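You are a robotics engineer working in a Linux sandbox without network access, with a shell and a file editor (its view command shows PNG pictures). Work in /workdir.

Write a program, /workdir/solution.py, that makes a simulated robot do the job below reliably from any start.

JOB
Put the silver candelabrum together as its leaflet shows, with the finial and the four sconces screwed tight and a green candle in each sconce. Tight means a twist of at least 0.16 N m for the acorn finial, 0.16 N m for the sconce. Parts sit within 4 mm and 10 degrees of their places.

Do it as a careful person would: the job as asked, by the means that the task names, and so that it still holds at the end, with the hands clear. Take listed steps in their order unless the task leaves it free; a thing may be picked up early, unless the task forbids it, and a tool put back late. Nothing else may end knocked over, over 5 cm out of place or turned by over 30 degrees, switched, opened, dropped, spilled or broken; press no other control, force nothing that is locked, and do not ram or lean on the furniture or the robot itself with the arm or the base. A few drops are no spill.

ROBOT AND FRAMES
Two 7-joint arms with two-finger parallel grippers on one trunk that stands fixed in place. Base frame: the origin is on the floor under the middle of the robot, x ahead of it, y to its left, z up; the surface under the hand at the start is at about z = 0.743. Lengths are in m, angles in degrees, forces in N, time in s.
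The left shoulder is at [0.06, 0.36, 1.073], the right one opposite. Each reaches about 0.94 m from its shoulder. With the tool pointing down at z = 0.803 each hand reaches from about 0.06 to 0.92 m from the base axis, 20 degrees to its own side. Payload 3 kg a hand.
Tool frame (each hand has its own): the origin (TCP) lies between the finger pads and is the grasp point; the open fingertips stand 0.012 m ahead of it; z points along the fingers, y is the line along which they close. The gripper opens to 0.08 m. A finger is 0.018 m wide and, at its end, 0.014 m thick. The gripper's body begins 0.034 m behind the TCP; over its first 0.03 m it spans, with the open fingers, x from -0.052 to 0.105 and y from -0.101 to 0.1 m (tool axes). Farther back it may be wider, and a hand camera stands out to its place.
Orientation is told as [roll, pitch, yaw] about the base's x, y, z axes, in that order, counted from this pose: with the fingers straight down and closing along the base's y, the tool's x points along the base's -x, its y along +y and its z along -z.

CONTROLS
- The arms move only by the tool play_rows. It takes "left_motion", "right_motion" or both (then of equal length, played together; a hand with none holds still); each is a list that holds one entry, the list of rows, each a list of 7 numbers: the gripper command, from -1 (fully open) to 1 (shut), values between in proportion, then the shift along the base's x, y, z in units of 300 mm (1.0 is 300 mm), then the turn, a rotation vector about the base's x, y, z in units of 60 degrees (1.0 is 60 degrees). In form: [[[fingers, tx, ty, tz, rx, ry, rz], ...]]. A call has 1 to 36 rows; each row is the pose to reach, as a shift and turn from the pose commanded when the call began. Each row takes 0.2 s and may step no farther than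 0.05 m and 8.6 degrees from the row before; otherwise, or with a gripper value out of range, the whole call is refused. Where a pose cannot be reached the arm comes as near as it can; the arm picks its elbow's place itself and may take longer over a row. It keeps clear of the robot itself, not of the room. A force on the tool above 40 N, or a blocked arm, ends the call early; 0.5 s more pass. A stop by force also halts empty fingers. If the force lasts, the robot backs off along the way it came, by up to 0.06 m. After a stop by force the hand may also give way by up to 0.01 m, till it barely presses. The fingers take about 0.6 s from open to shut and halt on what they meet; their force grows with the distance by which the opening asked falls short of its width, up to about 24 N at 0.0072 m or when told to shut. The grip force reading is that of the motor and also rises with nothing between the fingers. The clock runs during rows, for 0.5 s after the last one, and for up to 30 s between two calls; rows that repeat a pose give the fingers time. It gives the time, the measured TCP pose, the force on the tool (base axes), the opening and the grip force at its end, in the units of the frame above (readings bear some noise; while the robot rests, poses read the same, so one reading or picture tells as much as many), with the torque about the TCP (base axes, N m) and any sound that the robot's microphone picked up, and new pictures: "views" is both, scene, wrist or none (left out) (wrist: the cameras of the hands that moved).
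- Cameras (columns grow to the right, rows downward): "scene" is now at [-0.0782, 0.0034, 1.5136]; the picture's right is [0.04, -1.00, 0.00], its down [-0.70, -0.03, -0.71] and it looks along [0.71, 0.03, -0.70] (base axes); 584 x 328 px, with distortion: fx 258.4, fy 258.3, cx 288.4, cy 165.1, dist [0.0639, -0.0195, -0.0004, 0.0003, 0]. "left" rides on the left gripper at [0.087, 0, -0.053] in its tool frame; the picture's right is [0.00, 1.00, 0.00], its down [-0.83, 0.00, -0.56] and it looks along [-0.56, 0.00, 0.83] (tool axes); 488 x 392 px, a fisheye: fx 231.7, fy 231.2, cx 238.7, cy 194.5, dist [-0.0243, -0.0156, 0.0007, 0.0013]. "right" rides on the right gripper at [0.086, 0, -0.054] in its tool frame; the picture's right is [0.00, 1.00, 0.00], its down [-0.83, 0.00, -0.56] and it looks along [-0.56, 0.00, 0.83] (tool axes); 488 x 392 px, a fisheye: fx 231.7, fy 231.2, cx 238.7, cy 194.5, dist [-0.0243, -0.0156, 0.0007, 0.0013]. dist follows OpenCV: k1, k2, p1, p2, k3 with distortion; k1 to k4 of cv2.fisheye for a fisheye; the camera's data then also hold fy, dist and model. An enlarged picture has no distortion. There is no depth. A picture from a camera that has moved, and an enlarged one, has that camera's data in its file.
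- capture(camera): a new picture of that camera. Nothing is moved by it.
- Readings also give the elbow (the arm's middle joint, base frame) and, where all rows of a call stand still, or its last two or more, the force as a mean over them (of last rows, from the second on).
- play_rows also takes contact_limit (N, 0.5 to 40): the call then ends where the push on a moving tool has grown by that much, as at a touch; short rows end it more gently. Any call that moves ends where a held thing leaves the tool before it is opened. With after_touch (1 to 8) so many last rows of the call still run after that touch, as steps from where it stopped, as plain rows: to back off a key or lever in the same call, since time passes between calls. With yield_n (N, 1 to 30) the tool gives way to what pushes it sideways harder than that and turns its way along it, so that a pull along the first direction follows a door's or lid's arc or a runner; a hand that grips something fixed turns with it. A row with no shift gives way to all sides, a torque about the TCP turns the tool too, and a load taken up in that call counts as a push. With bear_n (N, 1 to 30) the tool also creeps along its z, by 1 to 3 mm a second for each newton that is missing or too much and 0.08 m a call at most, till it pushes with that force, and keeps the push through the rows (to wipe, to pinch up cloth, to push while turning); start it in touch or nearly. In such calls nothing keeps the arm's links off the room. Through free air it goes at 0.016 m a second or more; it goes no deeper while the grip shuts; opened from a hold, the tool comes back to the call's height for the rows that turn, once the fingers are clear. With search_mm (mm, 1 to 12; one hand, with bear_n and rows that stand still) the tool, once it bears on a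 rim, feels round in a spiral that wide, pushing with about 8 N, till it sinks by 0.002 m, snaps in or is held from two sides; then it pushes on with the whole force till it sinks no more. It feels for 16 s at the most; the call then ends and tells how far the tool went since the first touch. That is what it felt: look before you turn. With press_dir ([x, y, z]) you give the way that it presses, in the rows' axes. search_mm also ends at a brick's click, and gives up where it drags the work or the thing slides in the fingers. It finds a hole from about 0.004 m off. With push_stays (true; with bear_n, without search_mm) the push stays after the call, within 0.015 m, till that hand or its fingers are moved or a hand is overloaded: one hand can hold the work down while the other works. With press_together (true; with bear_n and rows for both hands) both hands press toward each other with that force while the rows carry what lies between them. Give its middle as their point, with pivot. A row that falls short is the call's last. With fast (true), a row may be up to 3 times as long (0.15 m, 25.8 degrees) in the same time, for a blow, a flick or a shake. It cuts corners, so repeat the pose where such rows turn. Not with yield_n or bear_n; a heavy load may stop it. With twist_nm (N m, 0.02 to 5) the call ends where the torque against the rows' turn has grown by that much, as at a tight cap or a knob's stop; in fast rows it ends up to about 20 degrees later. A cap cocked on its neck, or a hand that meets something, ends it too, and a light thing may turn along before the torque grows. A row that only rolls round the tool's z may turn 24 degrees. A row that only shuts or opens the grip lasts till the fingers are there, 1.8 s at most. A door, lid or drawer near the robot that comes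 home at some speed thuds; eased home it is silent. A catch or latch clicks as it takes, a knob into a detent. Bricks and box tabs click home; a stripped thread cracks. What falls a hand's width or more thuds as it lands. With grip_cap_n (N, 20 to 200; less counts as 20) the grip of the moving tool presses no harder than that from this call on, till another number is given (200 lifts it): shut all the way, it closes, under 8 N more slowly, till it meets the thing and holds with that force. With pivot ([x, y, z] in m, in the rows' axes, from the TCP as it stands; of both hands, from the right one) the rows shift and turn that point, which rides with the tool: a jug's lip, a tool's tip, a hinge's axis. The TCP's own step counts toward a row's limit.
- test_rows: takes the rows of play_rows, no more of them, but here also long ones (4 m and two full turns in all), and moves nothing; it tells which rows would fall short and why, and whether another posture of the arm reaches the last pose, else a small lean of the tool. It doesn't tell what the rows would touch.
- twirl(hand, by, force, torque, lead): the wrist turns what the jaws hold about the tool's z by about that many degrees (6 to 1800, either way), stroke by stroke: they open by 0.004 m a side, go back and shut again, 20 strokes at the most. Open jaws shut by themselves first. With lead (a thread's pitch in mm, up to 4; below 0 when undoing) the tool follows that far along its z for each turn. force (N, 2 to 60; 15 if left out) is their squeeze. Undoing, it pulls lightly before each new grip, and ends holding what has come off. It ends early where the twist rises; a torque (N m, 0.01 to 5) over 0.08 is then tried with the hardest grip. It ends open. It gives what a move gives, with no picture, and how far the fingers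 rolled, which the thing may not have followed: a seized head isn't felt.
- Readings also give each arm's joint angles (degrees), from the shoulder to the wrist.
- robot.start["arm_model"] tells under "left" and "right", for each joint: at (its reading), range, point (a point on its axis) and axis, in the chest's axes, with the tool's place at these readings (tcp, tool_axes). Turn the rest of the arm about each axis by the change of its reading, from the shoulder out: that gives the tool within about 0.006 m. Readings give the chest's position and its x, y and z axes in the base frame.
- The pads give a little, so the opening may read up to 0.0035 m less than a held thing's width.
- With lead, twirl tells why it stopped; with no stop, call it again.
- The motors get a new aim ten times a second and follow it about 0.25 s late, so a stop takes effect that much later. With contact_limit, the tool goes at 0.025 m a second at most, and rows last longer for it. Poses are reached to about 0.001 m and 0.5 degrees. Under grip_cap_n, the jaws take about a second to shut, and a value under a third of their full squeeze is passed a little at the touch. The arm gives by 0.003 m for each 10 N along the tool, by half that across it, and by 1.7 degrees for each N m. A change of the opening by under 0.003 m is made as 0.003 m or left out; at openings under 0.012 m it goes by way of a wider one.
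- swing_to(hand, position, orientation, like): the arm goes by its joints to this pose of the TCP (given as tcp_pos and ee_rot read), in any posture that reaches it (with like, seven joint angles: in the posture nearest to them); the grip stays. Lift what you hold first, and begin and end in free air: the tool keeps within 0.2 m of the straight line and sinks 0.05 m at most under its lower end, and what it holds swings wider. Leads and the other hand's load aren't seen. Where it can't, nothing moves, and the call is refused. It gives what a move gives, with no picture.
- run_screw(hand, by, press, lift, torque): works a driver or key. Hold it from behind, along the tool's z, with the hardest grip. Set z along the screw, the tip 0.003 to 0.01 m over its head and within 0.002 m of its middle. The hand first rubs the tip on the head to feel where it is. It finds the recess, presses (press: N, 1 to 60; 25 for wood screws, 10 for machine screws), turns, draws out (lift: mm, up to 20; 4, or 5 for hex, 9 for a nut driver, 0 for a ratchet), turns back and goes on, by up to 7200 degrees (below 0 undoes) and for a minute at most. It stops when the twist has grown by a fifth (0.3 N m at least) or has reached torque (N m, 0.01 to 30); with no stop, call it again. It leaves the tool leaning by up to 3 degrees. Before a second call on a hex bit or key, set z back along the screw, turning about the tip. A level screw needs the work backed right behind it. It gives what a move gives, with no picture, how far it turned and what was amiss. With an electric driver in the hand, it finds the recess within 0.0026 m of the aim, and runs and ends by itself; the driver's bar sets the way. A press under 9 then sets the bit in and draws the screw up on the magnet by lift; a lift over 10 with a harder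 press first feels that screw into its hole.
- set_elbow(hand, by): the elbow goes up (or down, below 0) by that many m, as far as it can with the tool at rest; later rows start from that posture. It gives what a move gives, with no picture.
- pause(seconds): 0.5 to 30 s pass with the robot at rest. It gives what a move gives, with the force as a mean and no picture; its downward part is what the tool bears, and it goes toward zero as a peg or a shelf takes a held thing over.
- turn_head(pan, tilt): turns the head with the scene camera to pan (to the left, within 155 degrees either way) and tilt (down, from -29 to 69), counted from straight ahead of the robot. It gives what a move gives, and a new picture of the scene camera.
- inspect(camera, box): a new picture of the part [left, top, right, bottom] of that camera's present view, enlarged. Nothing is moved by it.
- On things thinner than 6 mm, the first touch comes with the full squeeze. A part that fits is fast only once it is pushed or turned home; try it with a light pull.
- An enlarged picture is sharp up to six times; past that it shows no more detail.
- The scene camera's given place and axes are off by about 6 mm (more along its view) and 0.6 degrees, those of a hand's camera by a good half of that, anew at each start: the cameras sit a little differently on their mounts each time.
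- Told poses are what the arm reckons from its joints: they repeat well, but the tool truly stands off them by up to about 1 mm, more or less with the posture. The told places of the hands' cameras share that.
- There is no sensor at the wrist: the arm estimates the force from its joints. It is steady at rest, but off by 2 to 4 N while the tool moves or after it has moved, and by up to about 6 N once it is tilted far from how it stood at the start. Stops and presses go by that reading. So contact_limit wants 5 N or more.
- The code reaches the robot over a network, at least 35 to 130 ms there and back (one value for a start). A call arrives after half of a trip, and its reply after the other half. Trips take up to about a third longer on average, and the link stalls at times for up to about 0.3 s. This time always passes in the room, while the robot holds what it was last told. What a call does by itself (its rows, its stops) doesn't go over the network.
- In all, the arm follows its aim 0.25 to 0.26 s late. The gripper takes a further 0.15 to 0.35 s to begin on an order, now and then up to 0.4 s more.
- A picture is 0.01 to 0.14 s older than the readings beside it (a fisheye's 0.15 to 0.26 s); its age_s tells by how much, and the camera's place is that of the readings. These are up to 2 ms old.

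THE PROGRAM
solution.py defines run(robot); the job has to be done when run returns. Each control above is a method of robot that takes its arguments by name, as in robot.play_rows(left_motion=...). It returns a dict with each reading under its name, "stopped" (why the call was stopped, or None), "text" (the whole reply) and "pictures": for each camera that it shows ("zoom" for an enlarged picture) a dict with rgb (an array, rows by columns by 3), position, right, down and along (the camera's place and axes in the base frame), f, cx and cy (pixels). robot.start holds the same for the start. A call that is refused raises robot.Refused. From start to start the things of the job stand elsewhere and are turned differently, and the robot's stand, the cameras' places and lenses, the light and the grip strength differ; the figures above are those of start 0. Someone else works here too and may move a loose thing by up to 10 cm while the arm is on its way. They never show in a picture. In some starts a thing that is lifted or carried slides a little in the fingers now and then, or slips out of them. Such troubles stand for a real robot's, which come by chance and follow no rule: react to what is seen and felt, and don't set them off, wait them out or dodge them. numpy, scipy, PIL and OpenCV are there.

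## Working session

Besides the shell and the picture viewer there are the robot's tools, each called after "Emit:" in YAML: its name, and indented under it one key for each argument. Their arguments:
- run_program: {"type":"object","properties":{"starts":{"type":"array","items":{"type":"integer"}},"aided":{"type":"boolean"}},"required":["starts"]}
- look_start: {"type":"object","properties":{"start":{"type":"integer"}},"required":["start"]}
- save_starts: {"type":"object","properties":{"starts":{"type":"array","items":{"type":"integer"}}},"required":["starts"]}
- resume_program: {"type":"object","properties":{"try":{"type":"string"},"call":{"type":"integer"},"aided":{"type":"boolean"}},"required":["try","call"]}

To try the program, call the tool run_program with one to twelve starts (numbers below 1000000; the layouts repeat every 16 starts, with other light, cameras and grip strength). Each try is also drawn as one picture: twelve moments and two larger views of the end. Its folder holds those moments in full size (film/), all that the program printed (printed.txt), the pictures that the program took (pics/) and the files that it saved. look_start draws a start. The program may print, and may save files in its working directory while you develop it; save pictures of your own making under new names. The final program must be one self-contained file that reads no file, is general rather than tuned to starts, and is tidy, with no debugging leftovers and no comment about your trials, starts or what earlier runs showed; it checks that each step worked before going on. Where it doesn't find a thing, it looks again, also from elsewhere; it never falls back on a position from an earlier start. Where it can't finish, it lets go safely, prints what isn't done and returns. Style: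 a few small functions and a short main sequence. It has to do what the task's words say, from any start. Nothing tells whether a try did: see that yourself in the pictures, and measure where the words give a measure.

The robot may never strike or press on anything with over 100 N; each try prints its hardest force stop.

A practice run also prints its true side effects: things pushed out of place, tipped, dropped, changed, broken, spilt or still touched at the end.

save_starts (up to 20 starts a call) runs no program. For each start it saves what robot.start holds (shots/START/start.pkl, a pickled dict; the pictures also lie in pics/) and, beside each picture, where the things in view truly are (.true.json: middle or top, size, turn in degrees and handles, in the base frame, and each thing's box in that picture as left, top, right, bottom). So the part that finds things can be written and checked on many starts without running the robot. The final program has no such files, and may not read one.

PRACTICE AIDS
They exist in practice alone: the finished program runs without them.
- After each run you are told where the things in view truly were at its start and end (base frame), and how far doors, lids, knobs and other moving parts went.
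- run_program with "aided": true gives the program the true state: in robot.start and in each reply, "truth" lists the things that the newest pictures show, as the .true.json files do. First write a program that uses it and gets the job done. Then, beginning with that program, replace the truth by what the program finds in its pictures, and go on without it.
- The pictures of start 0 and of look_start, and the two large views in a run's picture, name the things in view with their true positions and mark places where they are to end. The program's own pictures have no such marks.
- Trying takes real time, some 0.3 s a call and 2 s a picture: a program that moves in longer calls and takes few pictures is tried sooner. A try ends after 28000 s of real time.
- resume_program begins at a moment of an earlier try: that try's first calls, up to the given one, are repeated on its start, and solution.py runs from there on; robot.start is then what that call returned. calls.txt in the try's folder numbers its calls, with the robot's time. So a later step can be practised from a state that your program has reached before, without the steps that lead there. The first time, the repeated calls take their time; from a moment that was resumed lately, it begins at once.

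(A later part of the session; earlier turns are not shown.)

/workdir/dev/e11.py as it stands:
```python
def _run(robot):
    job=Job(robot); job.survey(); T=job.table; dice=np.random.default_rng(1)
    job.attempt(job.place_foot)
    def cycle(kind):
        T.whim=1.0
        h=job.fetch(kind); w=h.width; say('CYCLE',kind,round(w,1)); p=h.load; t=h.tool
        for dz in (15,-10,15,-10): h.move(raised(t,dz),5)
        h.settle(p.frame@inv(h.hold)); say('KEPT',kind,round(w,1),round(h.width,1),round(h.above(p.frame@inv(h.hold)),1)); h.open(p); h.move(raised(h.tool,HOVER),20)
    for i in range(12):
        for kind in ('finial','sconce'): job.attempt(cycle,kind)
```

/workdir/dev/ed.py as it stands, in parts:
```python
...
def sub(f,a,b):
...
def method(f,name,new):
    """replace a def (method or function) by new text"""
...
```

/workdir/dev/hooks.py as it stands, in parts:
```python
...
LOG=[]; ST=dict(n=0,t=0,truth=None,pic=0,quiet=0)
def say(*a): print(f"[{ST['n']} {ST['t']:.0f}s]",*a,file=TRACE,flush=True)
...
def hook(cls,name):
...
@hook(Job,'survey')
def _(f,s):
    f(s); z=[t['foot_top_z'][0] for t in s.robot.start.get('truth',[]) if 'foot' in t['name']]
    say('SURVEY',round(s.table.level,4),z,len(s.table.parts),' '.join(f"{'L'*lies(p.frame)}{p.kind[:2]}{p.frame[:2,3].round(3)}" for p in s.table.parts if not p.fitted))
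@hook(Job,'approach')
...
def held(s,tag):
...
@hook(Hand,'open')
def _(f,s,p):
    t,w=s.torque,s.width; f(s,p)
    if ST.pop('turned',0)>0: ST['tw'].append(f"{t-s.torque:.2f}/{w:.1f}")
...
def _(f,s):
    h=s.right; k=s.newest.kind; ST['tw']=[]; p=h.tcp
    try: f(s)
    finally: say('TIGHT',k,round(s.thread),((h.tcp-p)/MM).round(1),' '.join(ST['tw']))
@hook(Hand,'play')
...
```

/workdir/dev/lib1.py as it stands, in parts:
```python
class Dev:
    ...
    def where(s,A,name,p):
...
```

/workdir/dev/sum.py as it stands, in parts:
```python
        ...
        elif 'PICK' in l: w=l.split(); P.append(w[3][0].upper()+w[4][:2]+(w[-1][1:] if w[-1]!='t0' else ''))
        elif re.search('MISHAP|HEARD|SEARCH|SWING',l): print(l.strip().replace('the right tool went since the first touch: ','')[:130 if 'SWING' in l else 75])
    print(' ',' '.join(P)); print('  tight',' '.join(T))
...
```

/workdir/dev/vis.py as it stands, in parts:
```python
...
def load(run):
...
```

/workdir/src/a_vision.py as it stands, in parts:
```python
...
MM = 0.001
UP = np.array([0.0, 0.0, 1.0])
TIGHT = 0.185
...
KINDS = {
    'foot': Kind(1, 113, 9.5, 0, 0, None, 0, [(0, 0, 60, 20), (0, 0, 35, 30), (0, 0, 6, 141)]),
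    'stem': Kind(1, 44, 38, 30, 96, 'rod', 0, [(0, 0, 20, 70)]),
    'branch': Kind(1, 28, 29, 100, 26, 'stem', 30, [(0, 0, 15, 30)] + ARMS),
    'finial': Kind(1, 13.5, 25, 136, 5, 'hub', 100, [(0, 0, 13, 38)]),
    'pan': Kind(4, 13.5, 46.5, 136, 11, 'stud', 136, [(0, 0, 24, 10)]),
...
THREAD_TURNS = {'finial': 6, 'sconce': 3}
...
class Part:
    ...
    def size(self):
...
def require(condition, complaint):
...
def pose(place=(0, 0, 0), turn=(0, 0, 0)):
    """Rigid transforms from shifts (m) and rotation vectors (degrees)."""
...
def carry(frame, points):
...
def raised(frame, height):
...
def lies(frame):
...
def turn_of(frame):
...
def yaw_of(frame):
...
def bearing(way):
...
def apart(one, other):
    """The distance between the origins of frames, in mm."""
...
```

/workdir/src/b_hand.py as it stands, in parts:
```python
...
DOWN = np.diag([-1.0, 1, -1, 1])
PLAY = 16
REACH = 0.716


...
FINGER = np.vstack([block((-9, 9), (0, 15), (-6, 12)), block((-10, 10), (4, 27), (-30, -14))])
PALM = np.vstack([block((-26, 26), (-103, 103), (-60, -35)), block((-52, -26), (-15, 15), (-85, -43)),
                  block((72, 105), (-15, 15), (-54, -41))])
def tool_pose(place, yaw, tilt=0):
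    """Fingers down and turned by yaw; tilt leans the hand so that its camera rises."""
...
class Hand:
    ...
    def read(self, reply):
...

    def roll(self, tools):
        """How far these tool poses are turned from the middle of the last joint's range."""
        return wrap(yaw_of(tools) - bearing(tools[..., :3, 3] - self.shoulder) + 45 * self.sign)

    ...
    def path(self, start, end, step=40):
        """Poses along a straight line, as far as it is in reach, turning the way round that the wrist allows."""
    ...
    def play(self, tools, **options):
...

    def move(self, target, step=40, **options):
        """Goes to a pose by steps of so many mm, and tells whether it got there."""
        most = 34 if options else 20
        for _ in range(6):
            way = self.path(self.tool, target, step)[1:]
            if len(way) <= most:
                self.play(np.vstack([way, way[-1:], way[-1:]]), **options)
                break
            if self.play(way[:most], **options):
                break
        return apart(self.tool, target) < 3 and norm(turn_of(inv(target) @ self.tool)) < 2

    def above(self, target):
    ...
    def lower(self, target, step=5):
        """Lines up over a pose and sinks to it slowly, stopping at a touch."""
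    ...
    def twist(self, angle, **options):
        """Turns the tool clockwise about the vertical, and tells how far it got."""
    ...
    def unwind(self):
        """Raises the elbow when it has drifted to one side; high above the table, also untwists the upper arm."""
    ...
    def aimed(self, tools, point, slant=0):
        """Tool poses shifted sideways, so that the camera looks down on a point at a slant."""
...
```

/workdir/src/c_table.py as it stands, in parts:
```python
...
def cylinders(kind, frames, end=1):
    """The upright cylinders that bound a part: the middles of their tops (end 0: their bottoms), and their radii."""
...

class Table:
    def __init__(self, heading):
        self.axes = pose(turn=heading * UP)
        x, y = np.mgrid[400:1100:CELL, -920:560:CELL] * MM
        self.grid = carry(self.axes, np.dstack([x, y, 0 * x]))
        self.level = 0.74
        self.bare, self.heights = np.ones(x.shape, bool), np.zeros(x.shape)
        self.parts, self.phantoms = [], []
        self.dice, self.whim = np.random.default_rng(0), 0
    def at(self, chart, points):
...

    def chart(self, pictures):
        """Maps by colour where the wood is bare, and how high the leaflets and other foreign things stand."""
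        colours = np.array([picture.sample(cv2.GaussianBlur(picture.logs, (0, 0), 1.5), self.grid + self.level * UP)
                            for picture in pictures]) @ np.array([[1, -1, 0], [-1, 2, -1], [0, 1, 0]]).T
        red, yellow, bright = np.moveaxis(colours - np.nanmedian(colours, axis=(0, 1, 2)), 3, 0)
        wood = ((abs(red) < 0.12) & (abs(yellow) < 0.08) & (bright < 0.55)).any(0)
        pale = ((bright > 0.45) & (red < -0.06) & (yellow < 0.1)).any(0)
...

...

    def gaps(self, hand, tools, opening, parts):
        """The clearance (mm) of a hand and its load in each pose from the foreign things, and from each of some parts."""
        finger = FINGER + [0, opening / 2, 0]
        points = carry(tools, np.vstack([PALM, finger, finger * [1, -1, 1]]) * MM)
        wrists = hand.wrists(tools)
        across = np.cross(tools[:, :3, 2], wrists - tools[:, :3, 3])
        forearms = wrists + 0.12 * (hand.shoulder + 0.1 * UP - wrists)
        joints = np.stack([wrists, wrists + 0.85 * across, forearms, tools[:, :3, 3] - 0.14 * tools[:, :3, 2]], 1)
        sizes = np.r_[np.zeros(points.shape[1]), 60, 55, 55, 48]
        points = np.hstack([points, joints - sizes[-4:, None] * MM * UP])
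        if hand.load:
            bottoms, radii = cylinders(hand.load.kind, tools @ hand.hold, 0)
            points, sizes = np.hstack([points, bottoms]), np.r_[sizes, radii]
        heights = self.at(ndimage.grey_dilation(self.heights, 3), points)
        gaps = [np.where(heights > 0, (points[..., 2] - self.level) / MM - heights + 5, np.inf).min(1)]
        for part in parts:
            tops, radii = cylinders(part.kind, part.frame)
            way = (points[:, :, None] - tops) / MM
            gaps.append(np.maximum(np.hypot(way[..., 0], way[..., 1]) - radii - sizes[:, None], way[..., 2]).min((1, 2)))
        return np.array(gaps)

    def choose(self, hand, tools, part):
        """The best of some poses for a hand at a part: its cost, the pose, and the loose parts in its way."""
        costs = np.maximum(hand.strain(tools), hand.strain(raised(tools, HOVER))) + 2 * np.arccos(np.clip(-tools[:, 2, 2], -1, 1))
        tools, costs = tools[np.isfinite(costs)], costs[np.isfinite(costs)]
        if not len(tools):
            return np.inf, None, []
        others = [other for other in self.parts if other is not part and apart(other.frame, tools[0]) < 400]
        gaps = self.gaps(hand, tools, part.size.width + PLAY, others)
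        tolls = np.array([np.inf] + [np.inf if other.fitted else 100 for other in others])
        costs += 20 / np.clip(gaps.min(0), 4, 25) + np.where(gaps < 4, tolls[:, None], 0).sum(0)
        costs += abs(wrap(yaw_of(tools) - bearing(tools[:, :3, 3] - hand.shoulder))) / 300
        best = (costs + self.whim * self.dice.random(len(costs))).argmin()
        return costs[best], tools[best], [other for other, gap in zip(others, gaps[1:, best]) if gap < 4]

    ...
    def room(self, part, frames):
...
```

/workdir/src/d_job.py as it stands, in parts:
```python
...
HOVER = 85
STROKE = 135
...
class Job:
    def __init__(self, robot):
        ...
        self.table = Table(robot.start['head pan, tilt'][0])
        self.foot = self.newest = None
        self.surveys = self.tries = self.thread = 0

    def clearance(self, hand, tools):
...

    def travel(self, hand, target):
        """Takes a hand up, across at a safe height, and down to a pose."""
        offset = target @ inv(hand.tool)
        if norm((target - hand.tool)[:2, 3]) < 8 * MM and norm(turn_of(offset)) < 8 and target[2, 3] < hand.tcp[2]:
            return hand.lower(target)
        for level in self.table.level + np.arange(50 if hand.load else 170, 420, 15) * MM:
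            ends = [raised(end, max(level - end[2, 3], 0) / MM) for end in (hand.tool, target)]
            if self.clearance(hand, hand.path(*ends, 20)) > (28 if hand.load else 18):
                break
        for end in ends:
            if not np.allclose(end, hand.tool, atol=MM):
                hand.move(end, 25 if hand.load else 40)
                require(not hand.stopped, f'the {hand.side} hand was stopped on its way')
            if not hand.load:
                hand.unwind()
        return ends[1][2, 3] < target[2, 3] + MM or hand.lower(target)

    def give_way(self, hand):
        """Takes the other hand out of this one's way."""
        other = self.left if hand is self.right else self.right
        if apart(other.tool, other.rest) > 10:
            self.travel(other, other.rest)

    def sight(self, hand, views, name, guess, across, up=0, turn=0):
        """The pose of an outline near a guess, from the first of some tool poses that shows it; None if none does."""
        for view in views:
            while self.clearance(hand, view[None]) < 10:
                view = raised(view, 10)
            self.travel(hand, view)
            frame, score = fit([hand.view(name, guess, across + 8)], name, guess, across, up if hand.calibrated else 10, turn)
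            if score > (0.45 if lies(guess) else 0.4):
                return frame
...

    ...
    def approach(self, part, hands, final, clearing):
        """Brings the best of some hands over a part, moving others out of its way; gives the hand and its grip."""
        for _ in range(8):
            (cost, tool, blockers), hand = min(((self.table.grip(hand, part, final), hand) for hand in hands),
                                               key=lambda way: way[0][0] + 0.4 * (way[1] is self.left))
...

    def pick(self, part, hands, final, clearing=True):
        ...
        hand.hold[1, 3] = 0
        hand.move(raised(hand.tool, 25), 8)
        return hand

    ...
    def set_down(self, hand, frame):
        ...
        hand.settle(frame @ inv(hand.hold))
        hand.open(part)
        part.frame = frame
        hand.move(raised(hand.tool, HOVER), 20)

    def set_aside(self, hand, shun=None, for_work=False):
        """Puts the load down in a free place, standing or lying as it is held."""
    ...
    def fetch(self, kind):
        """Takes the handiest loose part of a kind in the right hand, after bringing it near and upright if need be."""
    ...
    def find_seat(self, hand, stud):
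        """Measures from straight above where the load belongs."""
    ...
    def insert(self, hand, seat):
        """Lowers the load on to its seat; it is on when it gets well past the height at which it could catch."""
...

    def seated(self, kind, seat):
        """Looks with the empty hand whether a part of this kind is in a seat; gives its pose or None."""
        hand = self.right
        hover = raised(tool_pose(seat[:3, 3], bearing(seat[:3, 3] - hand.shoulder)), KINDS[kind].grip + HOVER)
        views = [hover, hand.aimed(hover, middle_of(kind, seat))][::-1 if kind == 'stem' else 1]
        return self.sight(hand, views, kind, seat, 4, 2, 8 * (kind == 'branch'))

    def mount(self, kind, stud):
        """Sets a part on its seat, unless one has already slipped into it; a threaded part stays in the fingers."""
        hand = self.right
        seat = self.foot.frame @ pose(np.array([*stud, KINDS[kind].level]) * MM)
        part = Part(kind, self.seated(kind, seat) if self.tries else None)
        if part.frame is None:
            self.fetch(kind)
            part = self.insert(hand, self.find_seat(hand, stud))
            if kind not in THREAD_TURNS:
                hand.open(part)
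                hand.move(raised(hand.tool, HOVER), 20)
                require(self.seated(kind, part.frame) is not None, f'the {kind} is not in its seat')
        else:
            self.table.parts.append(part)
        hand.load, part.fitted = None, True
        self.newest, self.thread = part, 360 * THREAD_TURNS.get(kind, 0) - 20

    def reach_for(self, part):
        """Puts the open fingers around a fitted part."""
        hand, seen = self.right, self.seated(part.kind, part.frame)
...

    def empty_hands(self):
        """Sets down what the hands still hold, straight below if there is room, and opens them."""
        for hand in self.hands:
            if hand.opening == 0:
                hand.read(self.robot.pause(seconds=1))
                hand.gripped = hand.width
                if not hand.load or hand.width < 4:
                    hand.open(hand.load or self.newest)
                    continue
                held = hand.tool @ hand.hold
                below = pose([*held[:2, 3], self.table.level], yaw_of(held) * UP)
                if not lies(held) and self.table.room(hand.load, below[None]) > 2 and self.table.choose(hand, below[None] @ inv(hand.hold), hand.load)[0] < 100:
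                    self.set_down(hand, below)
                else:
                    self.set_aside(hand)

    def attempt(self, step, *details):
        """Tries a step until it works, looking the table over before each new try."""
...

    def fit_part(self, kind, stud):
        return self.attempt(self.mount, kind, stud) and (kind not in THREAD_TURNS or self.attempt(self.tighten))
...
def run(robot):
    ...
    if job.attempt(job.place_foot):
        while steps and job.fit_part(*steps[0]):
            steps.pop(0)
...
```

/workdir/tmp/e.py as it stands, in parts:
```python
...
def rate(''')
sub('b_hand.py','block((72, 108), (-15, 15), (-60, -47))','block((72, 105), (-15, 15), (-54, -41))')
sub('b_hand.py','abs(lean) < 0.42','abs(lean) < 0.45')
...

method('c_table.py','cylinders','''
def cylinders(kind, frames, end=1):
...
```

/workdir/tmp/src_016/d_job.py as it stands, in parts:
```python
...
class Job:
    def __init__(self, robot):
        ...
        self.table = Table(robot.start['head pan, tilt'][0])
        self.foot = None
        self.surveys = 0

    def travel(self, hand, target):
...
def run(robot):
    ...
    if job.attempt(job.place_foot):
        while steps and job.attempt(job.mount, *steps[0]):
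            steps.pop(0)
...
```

```bash
cd /workdir && cat > tmp/p.py <<'EOF'
import sys; sys.path.insert(0,'dev')
from ed import *
# ---- hand
method('b_hand.py','close','''
    def close(self, part, squeeze=SQUEEZE):
        """Grips a part, asking for so many mm less than its width; fingers that lose it then do not snap shut."""
        self.opening, self.gripped = max(part.size.width - squeeze, 0), part.size.width
        self.play(self.tool[None])
        require(abs(self.width - self.gripped) < 2.5, f'the fingers missed the {part.kind}')
''')
method('b_hand.py','open','''
    def open(self):
        self.opening, self.gripped, self.load = self.gripped + PLAY, 0, None
        self.play(self.tool[None])
''')
sub('b_hand.py',"PLAY = 16\n","PLAY = 16\nSQUEEZE = 8.5\n")
method('b_hand.py','move','''
    def move(self, target, step=40, **options):
        """Goes to a pose by steps of so many mm, and tells whether it got there."""
        most = 34 if options else 20
        for _ in range(6):
            way = self.path(self.tool, target, step)[1:]
            last = len(way) <= most
            stopped = self.play(np.vstack([way, way[-1:], way[-1:]]) if last else way[:most], **options)
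            if stopped or last and not 2.5 < apart(self.tool, way[-1]) < 6:
                break
        return apart(self.tool, target) < 3 and norm(turn_of(inv(target) @ self.tool)) < 2
''')
# ---- table
method('c_table.py','gaps','''
    def gaps(self, hand, tools, opening, parts):
        """The clearance (mm) of a hand and its load in each pose from the foreign things, and from each of some parts."""
        points, sizes = hand.shape(tools, opening)
        heights = self.at(ndimage.grey_dilation(self.heights, 3), points)
        gaps = [np.where(heights > 0, (points[..., 2] - self.level) / MM - heights + 5, np.inf).min(1)]
        return np.array(gaps + [np.maximum(*offsets(part, points, sizes)).min((1, 2)) for part in parts])

    def lifts(self, hand, tools):
        """How much higher (mm) a loaded hand must go than a row of poses; the candelabrum gets a wide berth."""
        points, sizes = hand.shape(tools, hand.opening)
        heights = self.at(ndimage.grey_dilation(self.heights, 15), points)
        lifts = (heights + 30 * (heights > 0) - (points[..., 2] - self.level) / MM).max(1)
        for part in self.parts:
            if part is not hand.load:
                beside, above = offsets(part, points, sizes)
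                lifts = np.maximum(lifts, np.where(beside < 25 + 90 * part.fitted, -above, -np.inf).max((1, 2)))
        return lifts + 30

    def route(self, hand, target):
        """Poses that carry a load to above a target: low, and over open wood as far as can be, lest it fall."""
        line = hand.path(hand.tool, target, 18)
        line[1:-1, 2, 3] = self.level + 55 * MM
        count, side = np.arange(len(line)), np.cross(UP, (target - hand.tool)[:3, 3])
        waves = np.sin(np.outer(count / count[-1], [np.pi, 2 * np.pi]))
        routes = []
        for bends in product([0, -0.1, 0.1, -0.2, 0.2], [0, -0.08, 0.08]):
            way = pose(np.outer(waves @ bends, side)) @ line
            lifts = (np.maximum(self.lifts(hand, way), 0) - 24 * abs(count[:, None] - count)).max(1)
            risks = (lifts + 30) * np.interp(self.room(hand.load, way @ hand.hold), [0, 60], [4, 1])
            if norm(hand.wrists(way) - hand.shoulder, axis=1).max() < REACH or not any(bends):
                routes.append((risks.sum() * (1 + norm(bends)), raised(way, lifts[:, None])))
        return min(routes, key=lambda route: route[0])[1]
''')
sub('c_table.py','''class Table:''','''def offsets(part, points, sizes):
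    """How far (mm) level discs of these sizes lie beside, and above, each cylinder of a part."""
    tops, radii = cylinders(part.kind, part.frame)
    way = (points[:, :, None] - tops) / MM
    return np.hypot(way[..., 0], way[..., 1]) - radii - sizes[:, None], way[..., 2]


class Table:''')
sub('b_hand.py','''    def roll(self''','''    def shape(self, tools, opening):
        """Level discs, as middles and radii (mm), that bound the hand and its load from below in each tool pose."""
        finger = FINGER + [0, max(opening, self.gripped) / 2, 0]
        points = carry(tools, np.vstack([PALM, finger, finger * [1, -1, 1]]) * MM)
        wrists = self.wrists(tools)
        across = np.cross(tools[:, :3, 2], wrists - tools[:, :3, 3])
        forearms = wrists + 0.12 * (self.shoulder + 0.1 * UP - wrists)
        joints = np.stack([wrists, wrists + 0.85 * across, forearms, tools[:, :3, 3] - 0.14 * tools[:, :3, 2]], 1)
        sizes = np.r_[np.zeros(points.shape[1]), 60, 55, 55, 48]
        points = np.hstack([points, joints - sizes[-4:, None] * MM * UP])
        if self.load:
            bottoms, radii = cylinders(self.load.kind, tools @ self.hold, 0)
            points, sizes = np.hstack([points, bottoms]), np.r_[sizes, radii]
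        return points, sizes

    def roll(self''')
# ---- job
method('d_job.py','travel','''
    def travel(self, hand, target):
        """Takes a hand up, across at a safe height, and down to a pose; tells whether it got there."""
        offset = target @ inv(hand.tool)
        if norm((target - hand.tool)[:2, 3]) < 8 * MM and norm(turn_of(offset)) < 8 and hand.above(target) >= 0:
            return hand.lower(target)
        if hand.load:
            self.haul(hand, target)
        else:
            self.cross(hand, target)
        return hand.above(target) < 2 or hand.lower(target)

    def haul(self, hand, target):
        way = self.table.route(hand, target)
        hand.move(way[0], 25)
        for stretch in np.array_split(way, len(way) // 20 + 1):
            require(not (hand.stopped or hand.play(stretch)), f'the {hand.side} hand was stopped on its way')
        hand.move(way[-1])

    def cross(self, hand, target):
        for level in self.table.level + np.arange(170, 420, 15) * MM:
            ends = [raised(end, max(level - end[2, 3], 0) / MM) for end in (hand.tool, target)]
            if self.clearance(hand, hand.path(*ends, 20)) > 18:
                break
        for end in ends:
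            if not np.allclose(end, hand.tool, atol=MM):
                hand.move(end)
                require(not hand.stopped, f'the {hand.side} hand was stopped on its way')
            hand.unwind()
''')
sub('d_job.py',"guess, across, up=0, turn=0):","guess, across, up=0, turn=0, enough=0.4):")
sub('d_job.py',"score > (0.45 if lies(guess) else 0.4)","score > enough + 0.05 * lies(guess)")
sub('d_job.py',"hand.move(raised(hand.tool, 25), 8)","hand.move(raised(hand.tool, 35), 10)")
sub('d_job.py',"""        hand.open(part)
        part.frame = frame
""","""        hand.open()
        part.frame = frame
""")
sub('d_job.py',"""        self.foot = self.newest = None
        self.surveys = self.tries = self.thread = 0
""","""        self.foot = None
        self.surveys = self.tries = self.turned = 0
""")
method('d_job.py','seated','''
    def seated(self, kind, seat):
        """Looks with the empty hand whether a part of this kind is in a seat; gives its pose or None."""
        hand = self.right
        yaws = bearing(seat[:3, 3] - hand.shoulder) + np.array([0, 70])
        views = raised(tool_pose(seat[:3, 3], yaws), KINDS[kind].grip + HOVER)
        if kind == 'stem':
            views = hand.aimed(views, seat[:3, 3])
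        return self.sight(hand, views, kind, seat, 4, 2, 8 * (kind == 'branch'), 0.24 if kind == 'finial' else 0.37)
''')
method('d_job.py','fit_part','')
method('d_job.py','mount','''
    def mount(self, kind, stud):
        """Sets a part on its seat, unless the last try has left one there, and screws it tight if it has a thread."""
        hand = self.right
        seat = self.foot.frame @ pose(np.array([*stud, KINDS[kind].level - self.turned / 360]) * MM)
        seen = self.seated(kind, seat) if self.tries else None
        if seen is None:
            self.fetch(kind)
            part, self.turned = self.insert(hand, self.find_seat(hand, stud)), 0
        else:
            part = self.table.add(Part(kind, pose((seen - seat)[:3, 3] * [1, 1, 0]) @ seat))
        if kind in THREAD_TURNS:
            self.tighten(hand, part)
        elif hand.load:
            hand.open()
        hand.move(raised(hand.tool, HOVER), 20)
        require(self.seated(kind, raised(part.frame, -self.turned / 360)) is not None, f'the {kind} is not in its seat')
        part.fitted, self.turned = True, 0
''')
sub('c_table.py','''    def chart(self''','''    def add(self, part):
        """Notes a part, in place of the least certain one of its kind if there would be too many."""
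        spare = [other for other in self.parts if other.kind == part.kind][part.size.count - 1:]
        self.parts = [other for other in self.parts if other not in spare] + [part]
        return part

    def chart(self''')
method('d_job.py','reach_for','')
method('d_job.py','tighten','''
    def tighten(self, hand, part):
        """Runs a part down its thread in long strokes, then turns on in small steps until it resists firmly.

        The twist is measured by how much the reading falls when the fingers open, which is free of the arm's bias."""
        if not hand.load:
            hand.opening = part.size.width + PLAY
            tool = raised(tool_pose(part.frame[:3, 3], yaw_of(hand.tool)), part.size.grip + 1)
            require(self.travel(hand, tool), f'the hand met something over the {part.kind}')
        hand.load, thread, twists = None, 360 * THREAD_TURNS[part.kind] - 20, [0] * 4
        while np.mean(twists[-2:]) < 1.5 * TIGHT and np.mean(twists[-4:]) < TIGHT:
            require(len(twists) < 80, f'the {part.kind} does not tighten')
            hand.close(part, part.size.width)
            turned = hand.twist(np.clip(thread - self.turned, 6, hand.roll(hand.tool) + STROKE))
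            self.turned, strained = min(self.turned + turned, thread), hand.torque
            hand.open()
            twists.append((strained - hand.torque) * (self.turned == thread))
            if hand.roll(hand.tool) < 10 - STROKE:
                hand.twist(hand.roll(hand.tool) - STROKE)
''')
sub('d_job.py',"self.seated(kind, raised(part.frame, -self.turned / 360))","self.seated(kind, part.frame)")
sub('d_job.py',"""        hand.move(raised(hand.tool, HOVER), 20)
        require(self.seated""","""        hand.move(raised(hand.tool, HOVER), 20)
        part.frame[2, 3] = self.table.level + (part.size.level - self.turned / 360) * MM
        require(self.seated""")
method('d_job.py','empty_hands','''
    def empty_hands(self):
        """Sets down what the hands still hold, straight below if there is room, and opens them."""
        for hand in self.hands:
            hand.read(self.robot.pause(seconds=0.5))
            if hand.load and hand.width > hand.opening + 2:
                hand.gripped, held = hand.width, hand.tool @ hand.hold
                below = pose([[*held[:2, 3], self.table.level]], yaw_of(held) * UP)
                free = self.table.choose(hand, below @ inv(hand.hold), hand.load)[0] < 100
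                if free and not lies(held) and self.table.room(hand.load, below) > 2:
                    self.set_down(hand, below[0])
                else:
                    self.set_aside(hand)
            elif hand.gripped:
                hand.open()
''')
sub('d_job.py',"""range(8):
            self.table.whim = 0.3""","""range(12):
            self.table.whim = 0.2""")
sub('d_job.py',"job.fit_part(*steps[0])","job.attempt(job.mount, *steps[0])")
s=open('dev/hooks.py').read()
s=s.replace("""def _(f,s,p):
    t,w=s.torque,s.width; f(s,p)""","""def _(f,s):
    t,w=s.torque,s.width; f(s)""").replace("""def _(f,s):
    h=s.right; k=s.newest.kind; ST['tw']=[]; p=h.tcp
    try: f(s)""","""def _(f,s,h,part):
    k=part.kind; ST['tw']=[]; p=h.tcp
    try: f(s,h,part)""").replace("round(s.thread)","len(ST['tw'])")
s+='''@hook(Table,'route')
def _(f,s,h,t):
    w=f(s,h,t); LOG.append(dict(name='route',way=w,kind=h.load.kind,hold=h.hold,parts=[(p.kind,p.frame) for p in s.parts])); return w
@hook(Job,'seated')
def _(f,s,k,seat):
    n=len(LOG); r=f(s,k,seat); say('SEATED',k,r is not None,*[f"{l['score']:.2f}" for l in LOG[n:] if 'score' in l]); return r
'''
open('dev/hooks.py','w').write(s)
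EOF
python3 tmp/p.py; cat > dev/e12.py <<'EOF'
@hook(Hand,'play')
def _(f,s,tools,**k):
    dice=ST.setdefault('dice',np.random.default_rng(int(s.lens['f']*1000)))
    if not s.load: ST['left']=None
    elif ST.get('left') is None: ST['left']=dice.uniform(.02,.55) if dice.random()<.22 else 99
    if s.load and not k:
        d=np.cumsum(norm(np.diff(np.vstack([s.tcp,tools[:,:3,3]]),axis=0),axis=1))
        if d[-1]>ST['left']:
            i=np.argmax(d>ST['left']); tools=np.vstack([tools[:i+4],[tools[:i+4][-1]]*2])[:36]; ST['left']=99
            shifts,turns=(tools[:,:3,3]-s.tcp)/0.3,turn_of(tools@inv(s.tool))/60
            rows=[[1-(s.gripped+8 if j>=i else s.opening)/40,*a,*b] for j,(a,b) in enumerate(zip(shifts.tolist(),turns.tolist()))]
            s.read(s.robot.play_rows(**{s.side+'_motion':[rows]})); say('INJECT',s.load.kind,(tools[i]@s.hold)[:3,3].round(3)); tools=s.tool[None]
        ST['left']-=d[-1]
    return f(s,tools,**k)
EOF
cat >> dev/hooks.py <<'EOF'
@hook(Job,'overview')
def _(f,s): ST['all']={}; return f(s)
@hook(Hand,'look')
def _(f,*a):
    r=f(*a)
    for t in ST['truth'] or []: ST.setdefault('all',{})[tuple(t['centre'])]=t
    return r
@hook(Job,'survey')
def _(f,s):
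    f(s); T=[t for t in ST['all'].values() if t['name'].split()[-1] in KINDS]
    if not T: return
    mid=lambda p:carry(p.frame,UP[None]*MM*p.size.bulk[0][3]/2)[0]
    near=lambda p,t:p.kind==t['name'].split()[-1] and norm(mid(p)-t['centre'])<.014
    for t in T:
        m=[p for p in s.table.parts if near(p,t)]
        if not m or t['tilt']>4: say('ODD',t['name'].split()[-1],t['centre'][:2],'z',round((t['centre'][2]-s.table.level)*1e3),'tilt',t['tilt'],['missed','standing','lying'][len(m) and 1+lies(m[0].frame)],f"#{ST['pic']}")
    for p in s.table.parts:
        if not any(near(p,t) for t in T): say('PHANTOM','L'*lies(p.frame)+p.kind,mid(p)[:2].round(3))
EOF
sed -i "s/MISHAP|HEARD|SEARCH|SWING/MISHAP|SEARCH|SWING|ODD|PHANTOM|INJECT|its limit/" dev/sum.py; grep -h SWING runs/030*/trace.txt | head -3
./build.sh dev/hooks.py dev/e12.py; cat dev/fake.py | head -50
```

```text
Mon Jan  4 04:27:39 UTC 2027
from vis import *
from lay import layout
from numpy.linalg import norm,inv
import os
class Rob:
    class Refused(Exception): pass
def play(s,tools,**o):
    s.tool=tools[-1].copy(); s.tcp=s.tool[:3,3]; s.width=s.opening or s.expect
    r=norm(s.wrists(tools)-s.shoulder,axis=1)
    if r.max()>.72 or r.min()<.23: print(f'[{s.side} reach {r.min():.3f} {r.max():.3f} {s.tcp.round(2)}]',end=' ')
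V.Hand.play=play; V.Hand.expect=0; V.Hand.locate=lambda s,n,g,sp,*a:g; V.Hand.measure_hold=lambda s:None; V.Hand.look=lambda *a:None
V.Job.tighten=lambda *a:True
ap=V.Job.approach
def approach(s,part,*a):
    h,t=ap(s,part,*a); h.expect=V.KINDS[part.kind].width
    g=s.table.gaps(h,t[None],h.opening,[p for p in s.table.parts if p is not part]).min()
    print(f"{h.side[0].upper()}:{part.kind}(y{V.wrap(V.yaw_of(t)-V.bearing(t[:3,3]-h.shoulder)):.0f} t{np.degrees(np.arccos(min(1,-t[2,2]))):.0f} g{g:.0f})",end=' ')
    return h,t
V.Job.approach=approach
fs=V.Job.find_spot
def find_spot(s,*a):
    f=fs(s,*a); print('->',f[:2,3].round(2),end=' '); return f
V.Job.find_spot=find_spot
for n in eval(sys.argv[1]):
    r=Rob(); r.start=pickle.load(open(f'shots/{n}/start.pkl','rb'))
    def survey(s):
        s.overview()
        if s.table.parts: return
        s.left.calibrated=s.right.calibrated=True; tb=s.table; tb.bare,tb.heights=pickle.load(open(f'tmp/map{n}.pkl','rb'))
        for t in layout(n):
            k=t['name'].split()[-1]; tb.parts.append(V.Part(k,pose([*t['centre'][:2],.74+.005*(k=='candle')],[0,0,t['yaw']])))
    V.Job.survey=survey; t=time.time(); print('\n==',n); V.run(r); print(round(time.time()-t))
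```

```bash
cd /workdir && ls; ls runs | tail -20; wc -l src/*; cat build.sh
```

```text
build.sh
dev
pics
runs
shots
solution.py
src
start0
tmp
028_start8
028_start9
029_start12
029_start13
029_start14
029_start15
029_start19
029_start24
030_start108
030_start109
030_start110
030_start111
030_start113
030_start114
030_start115
030_start118
031_start108
031_start115
031_start3
031_start8
  260 src/a_vision.py
  184 src/b_hand.py
  196 src/c_table.py
  354 src/d_job.py
  994 total
#!/bin/sh
cd /workdir; cat src/*.py "$@" > solution.py; python3 -c "import solution"; rm -rf __pycache__; date
```

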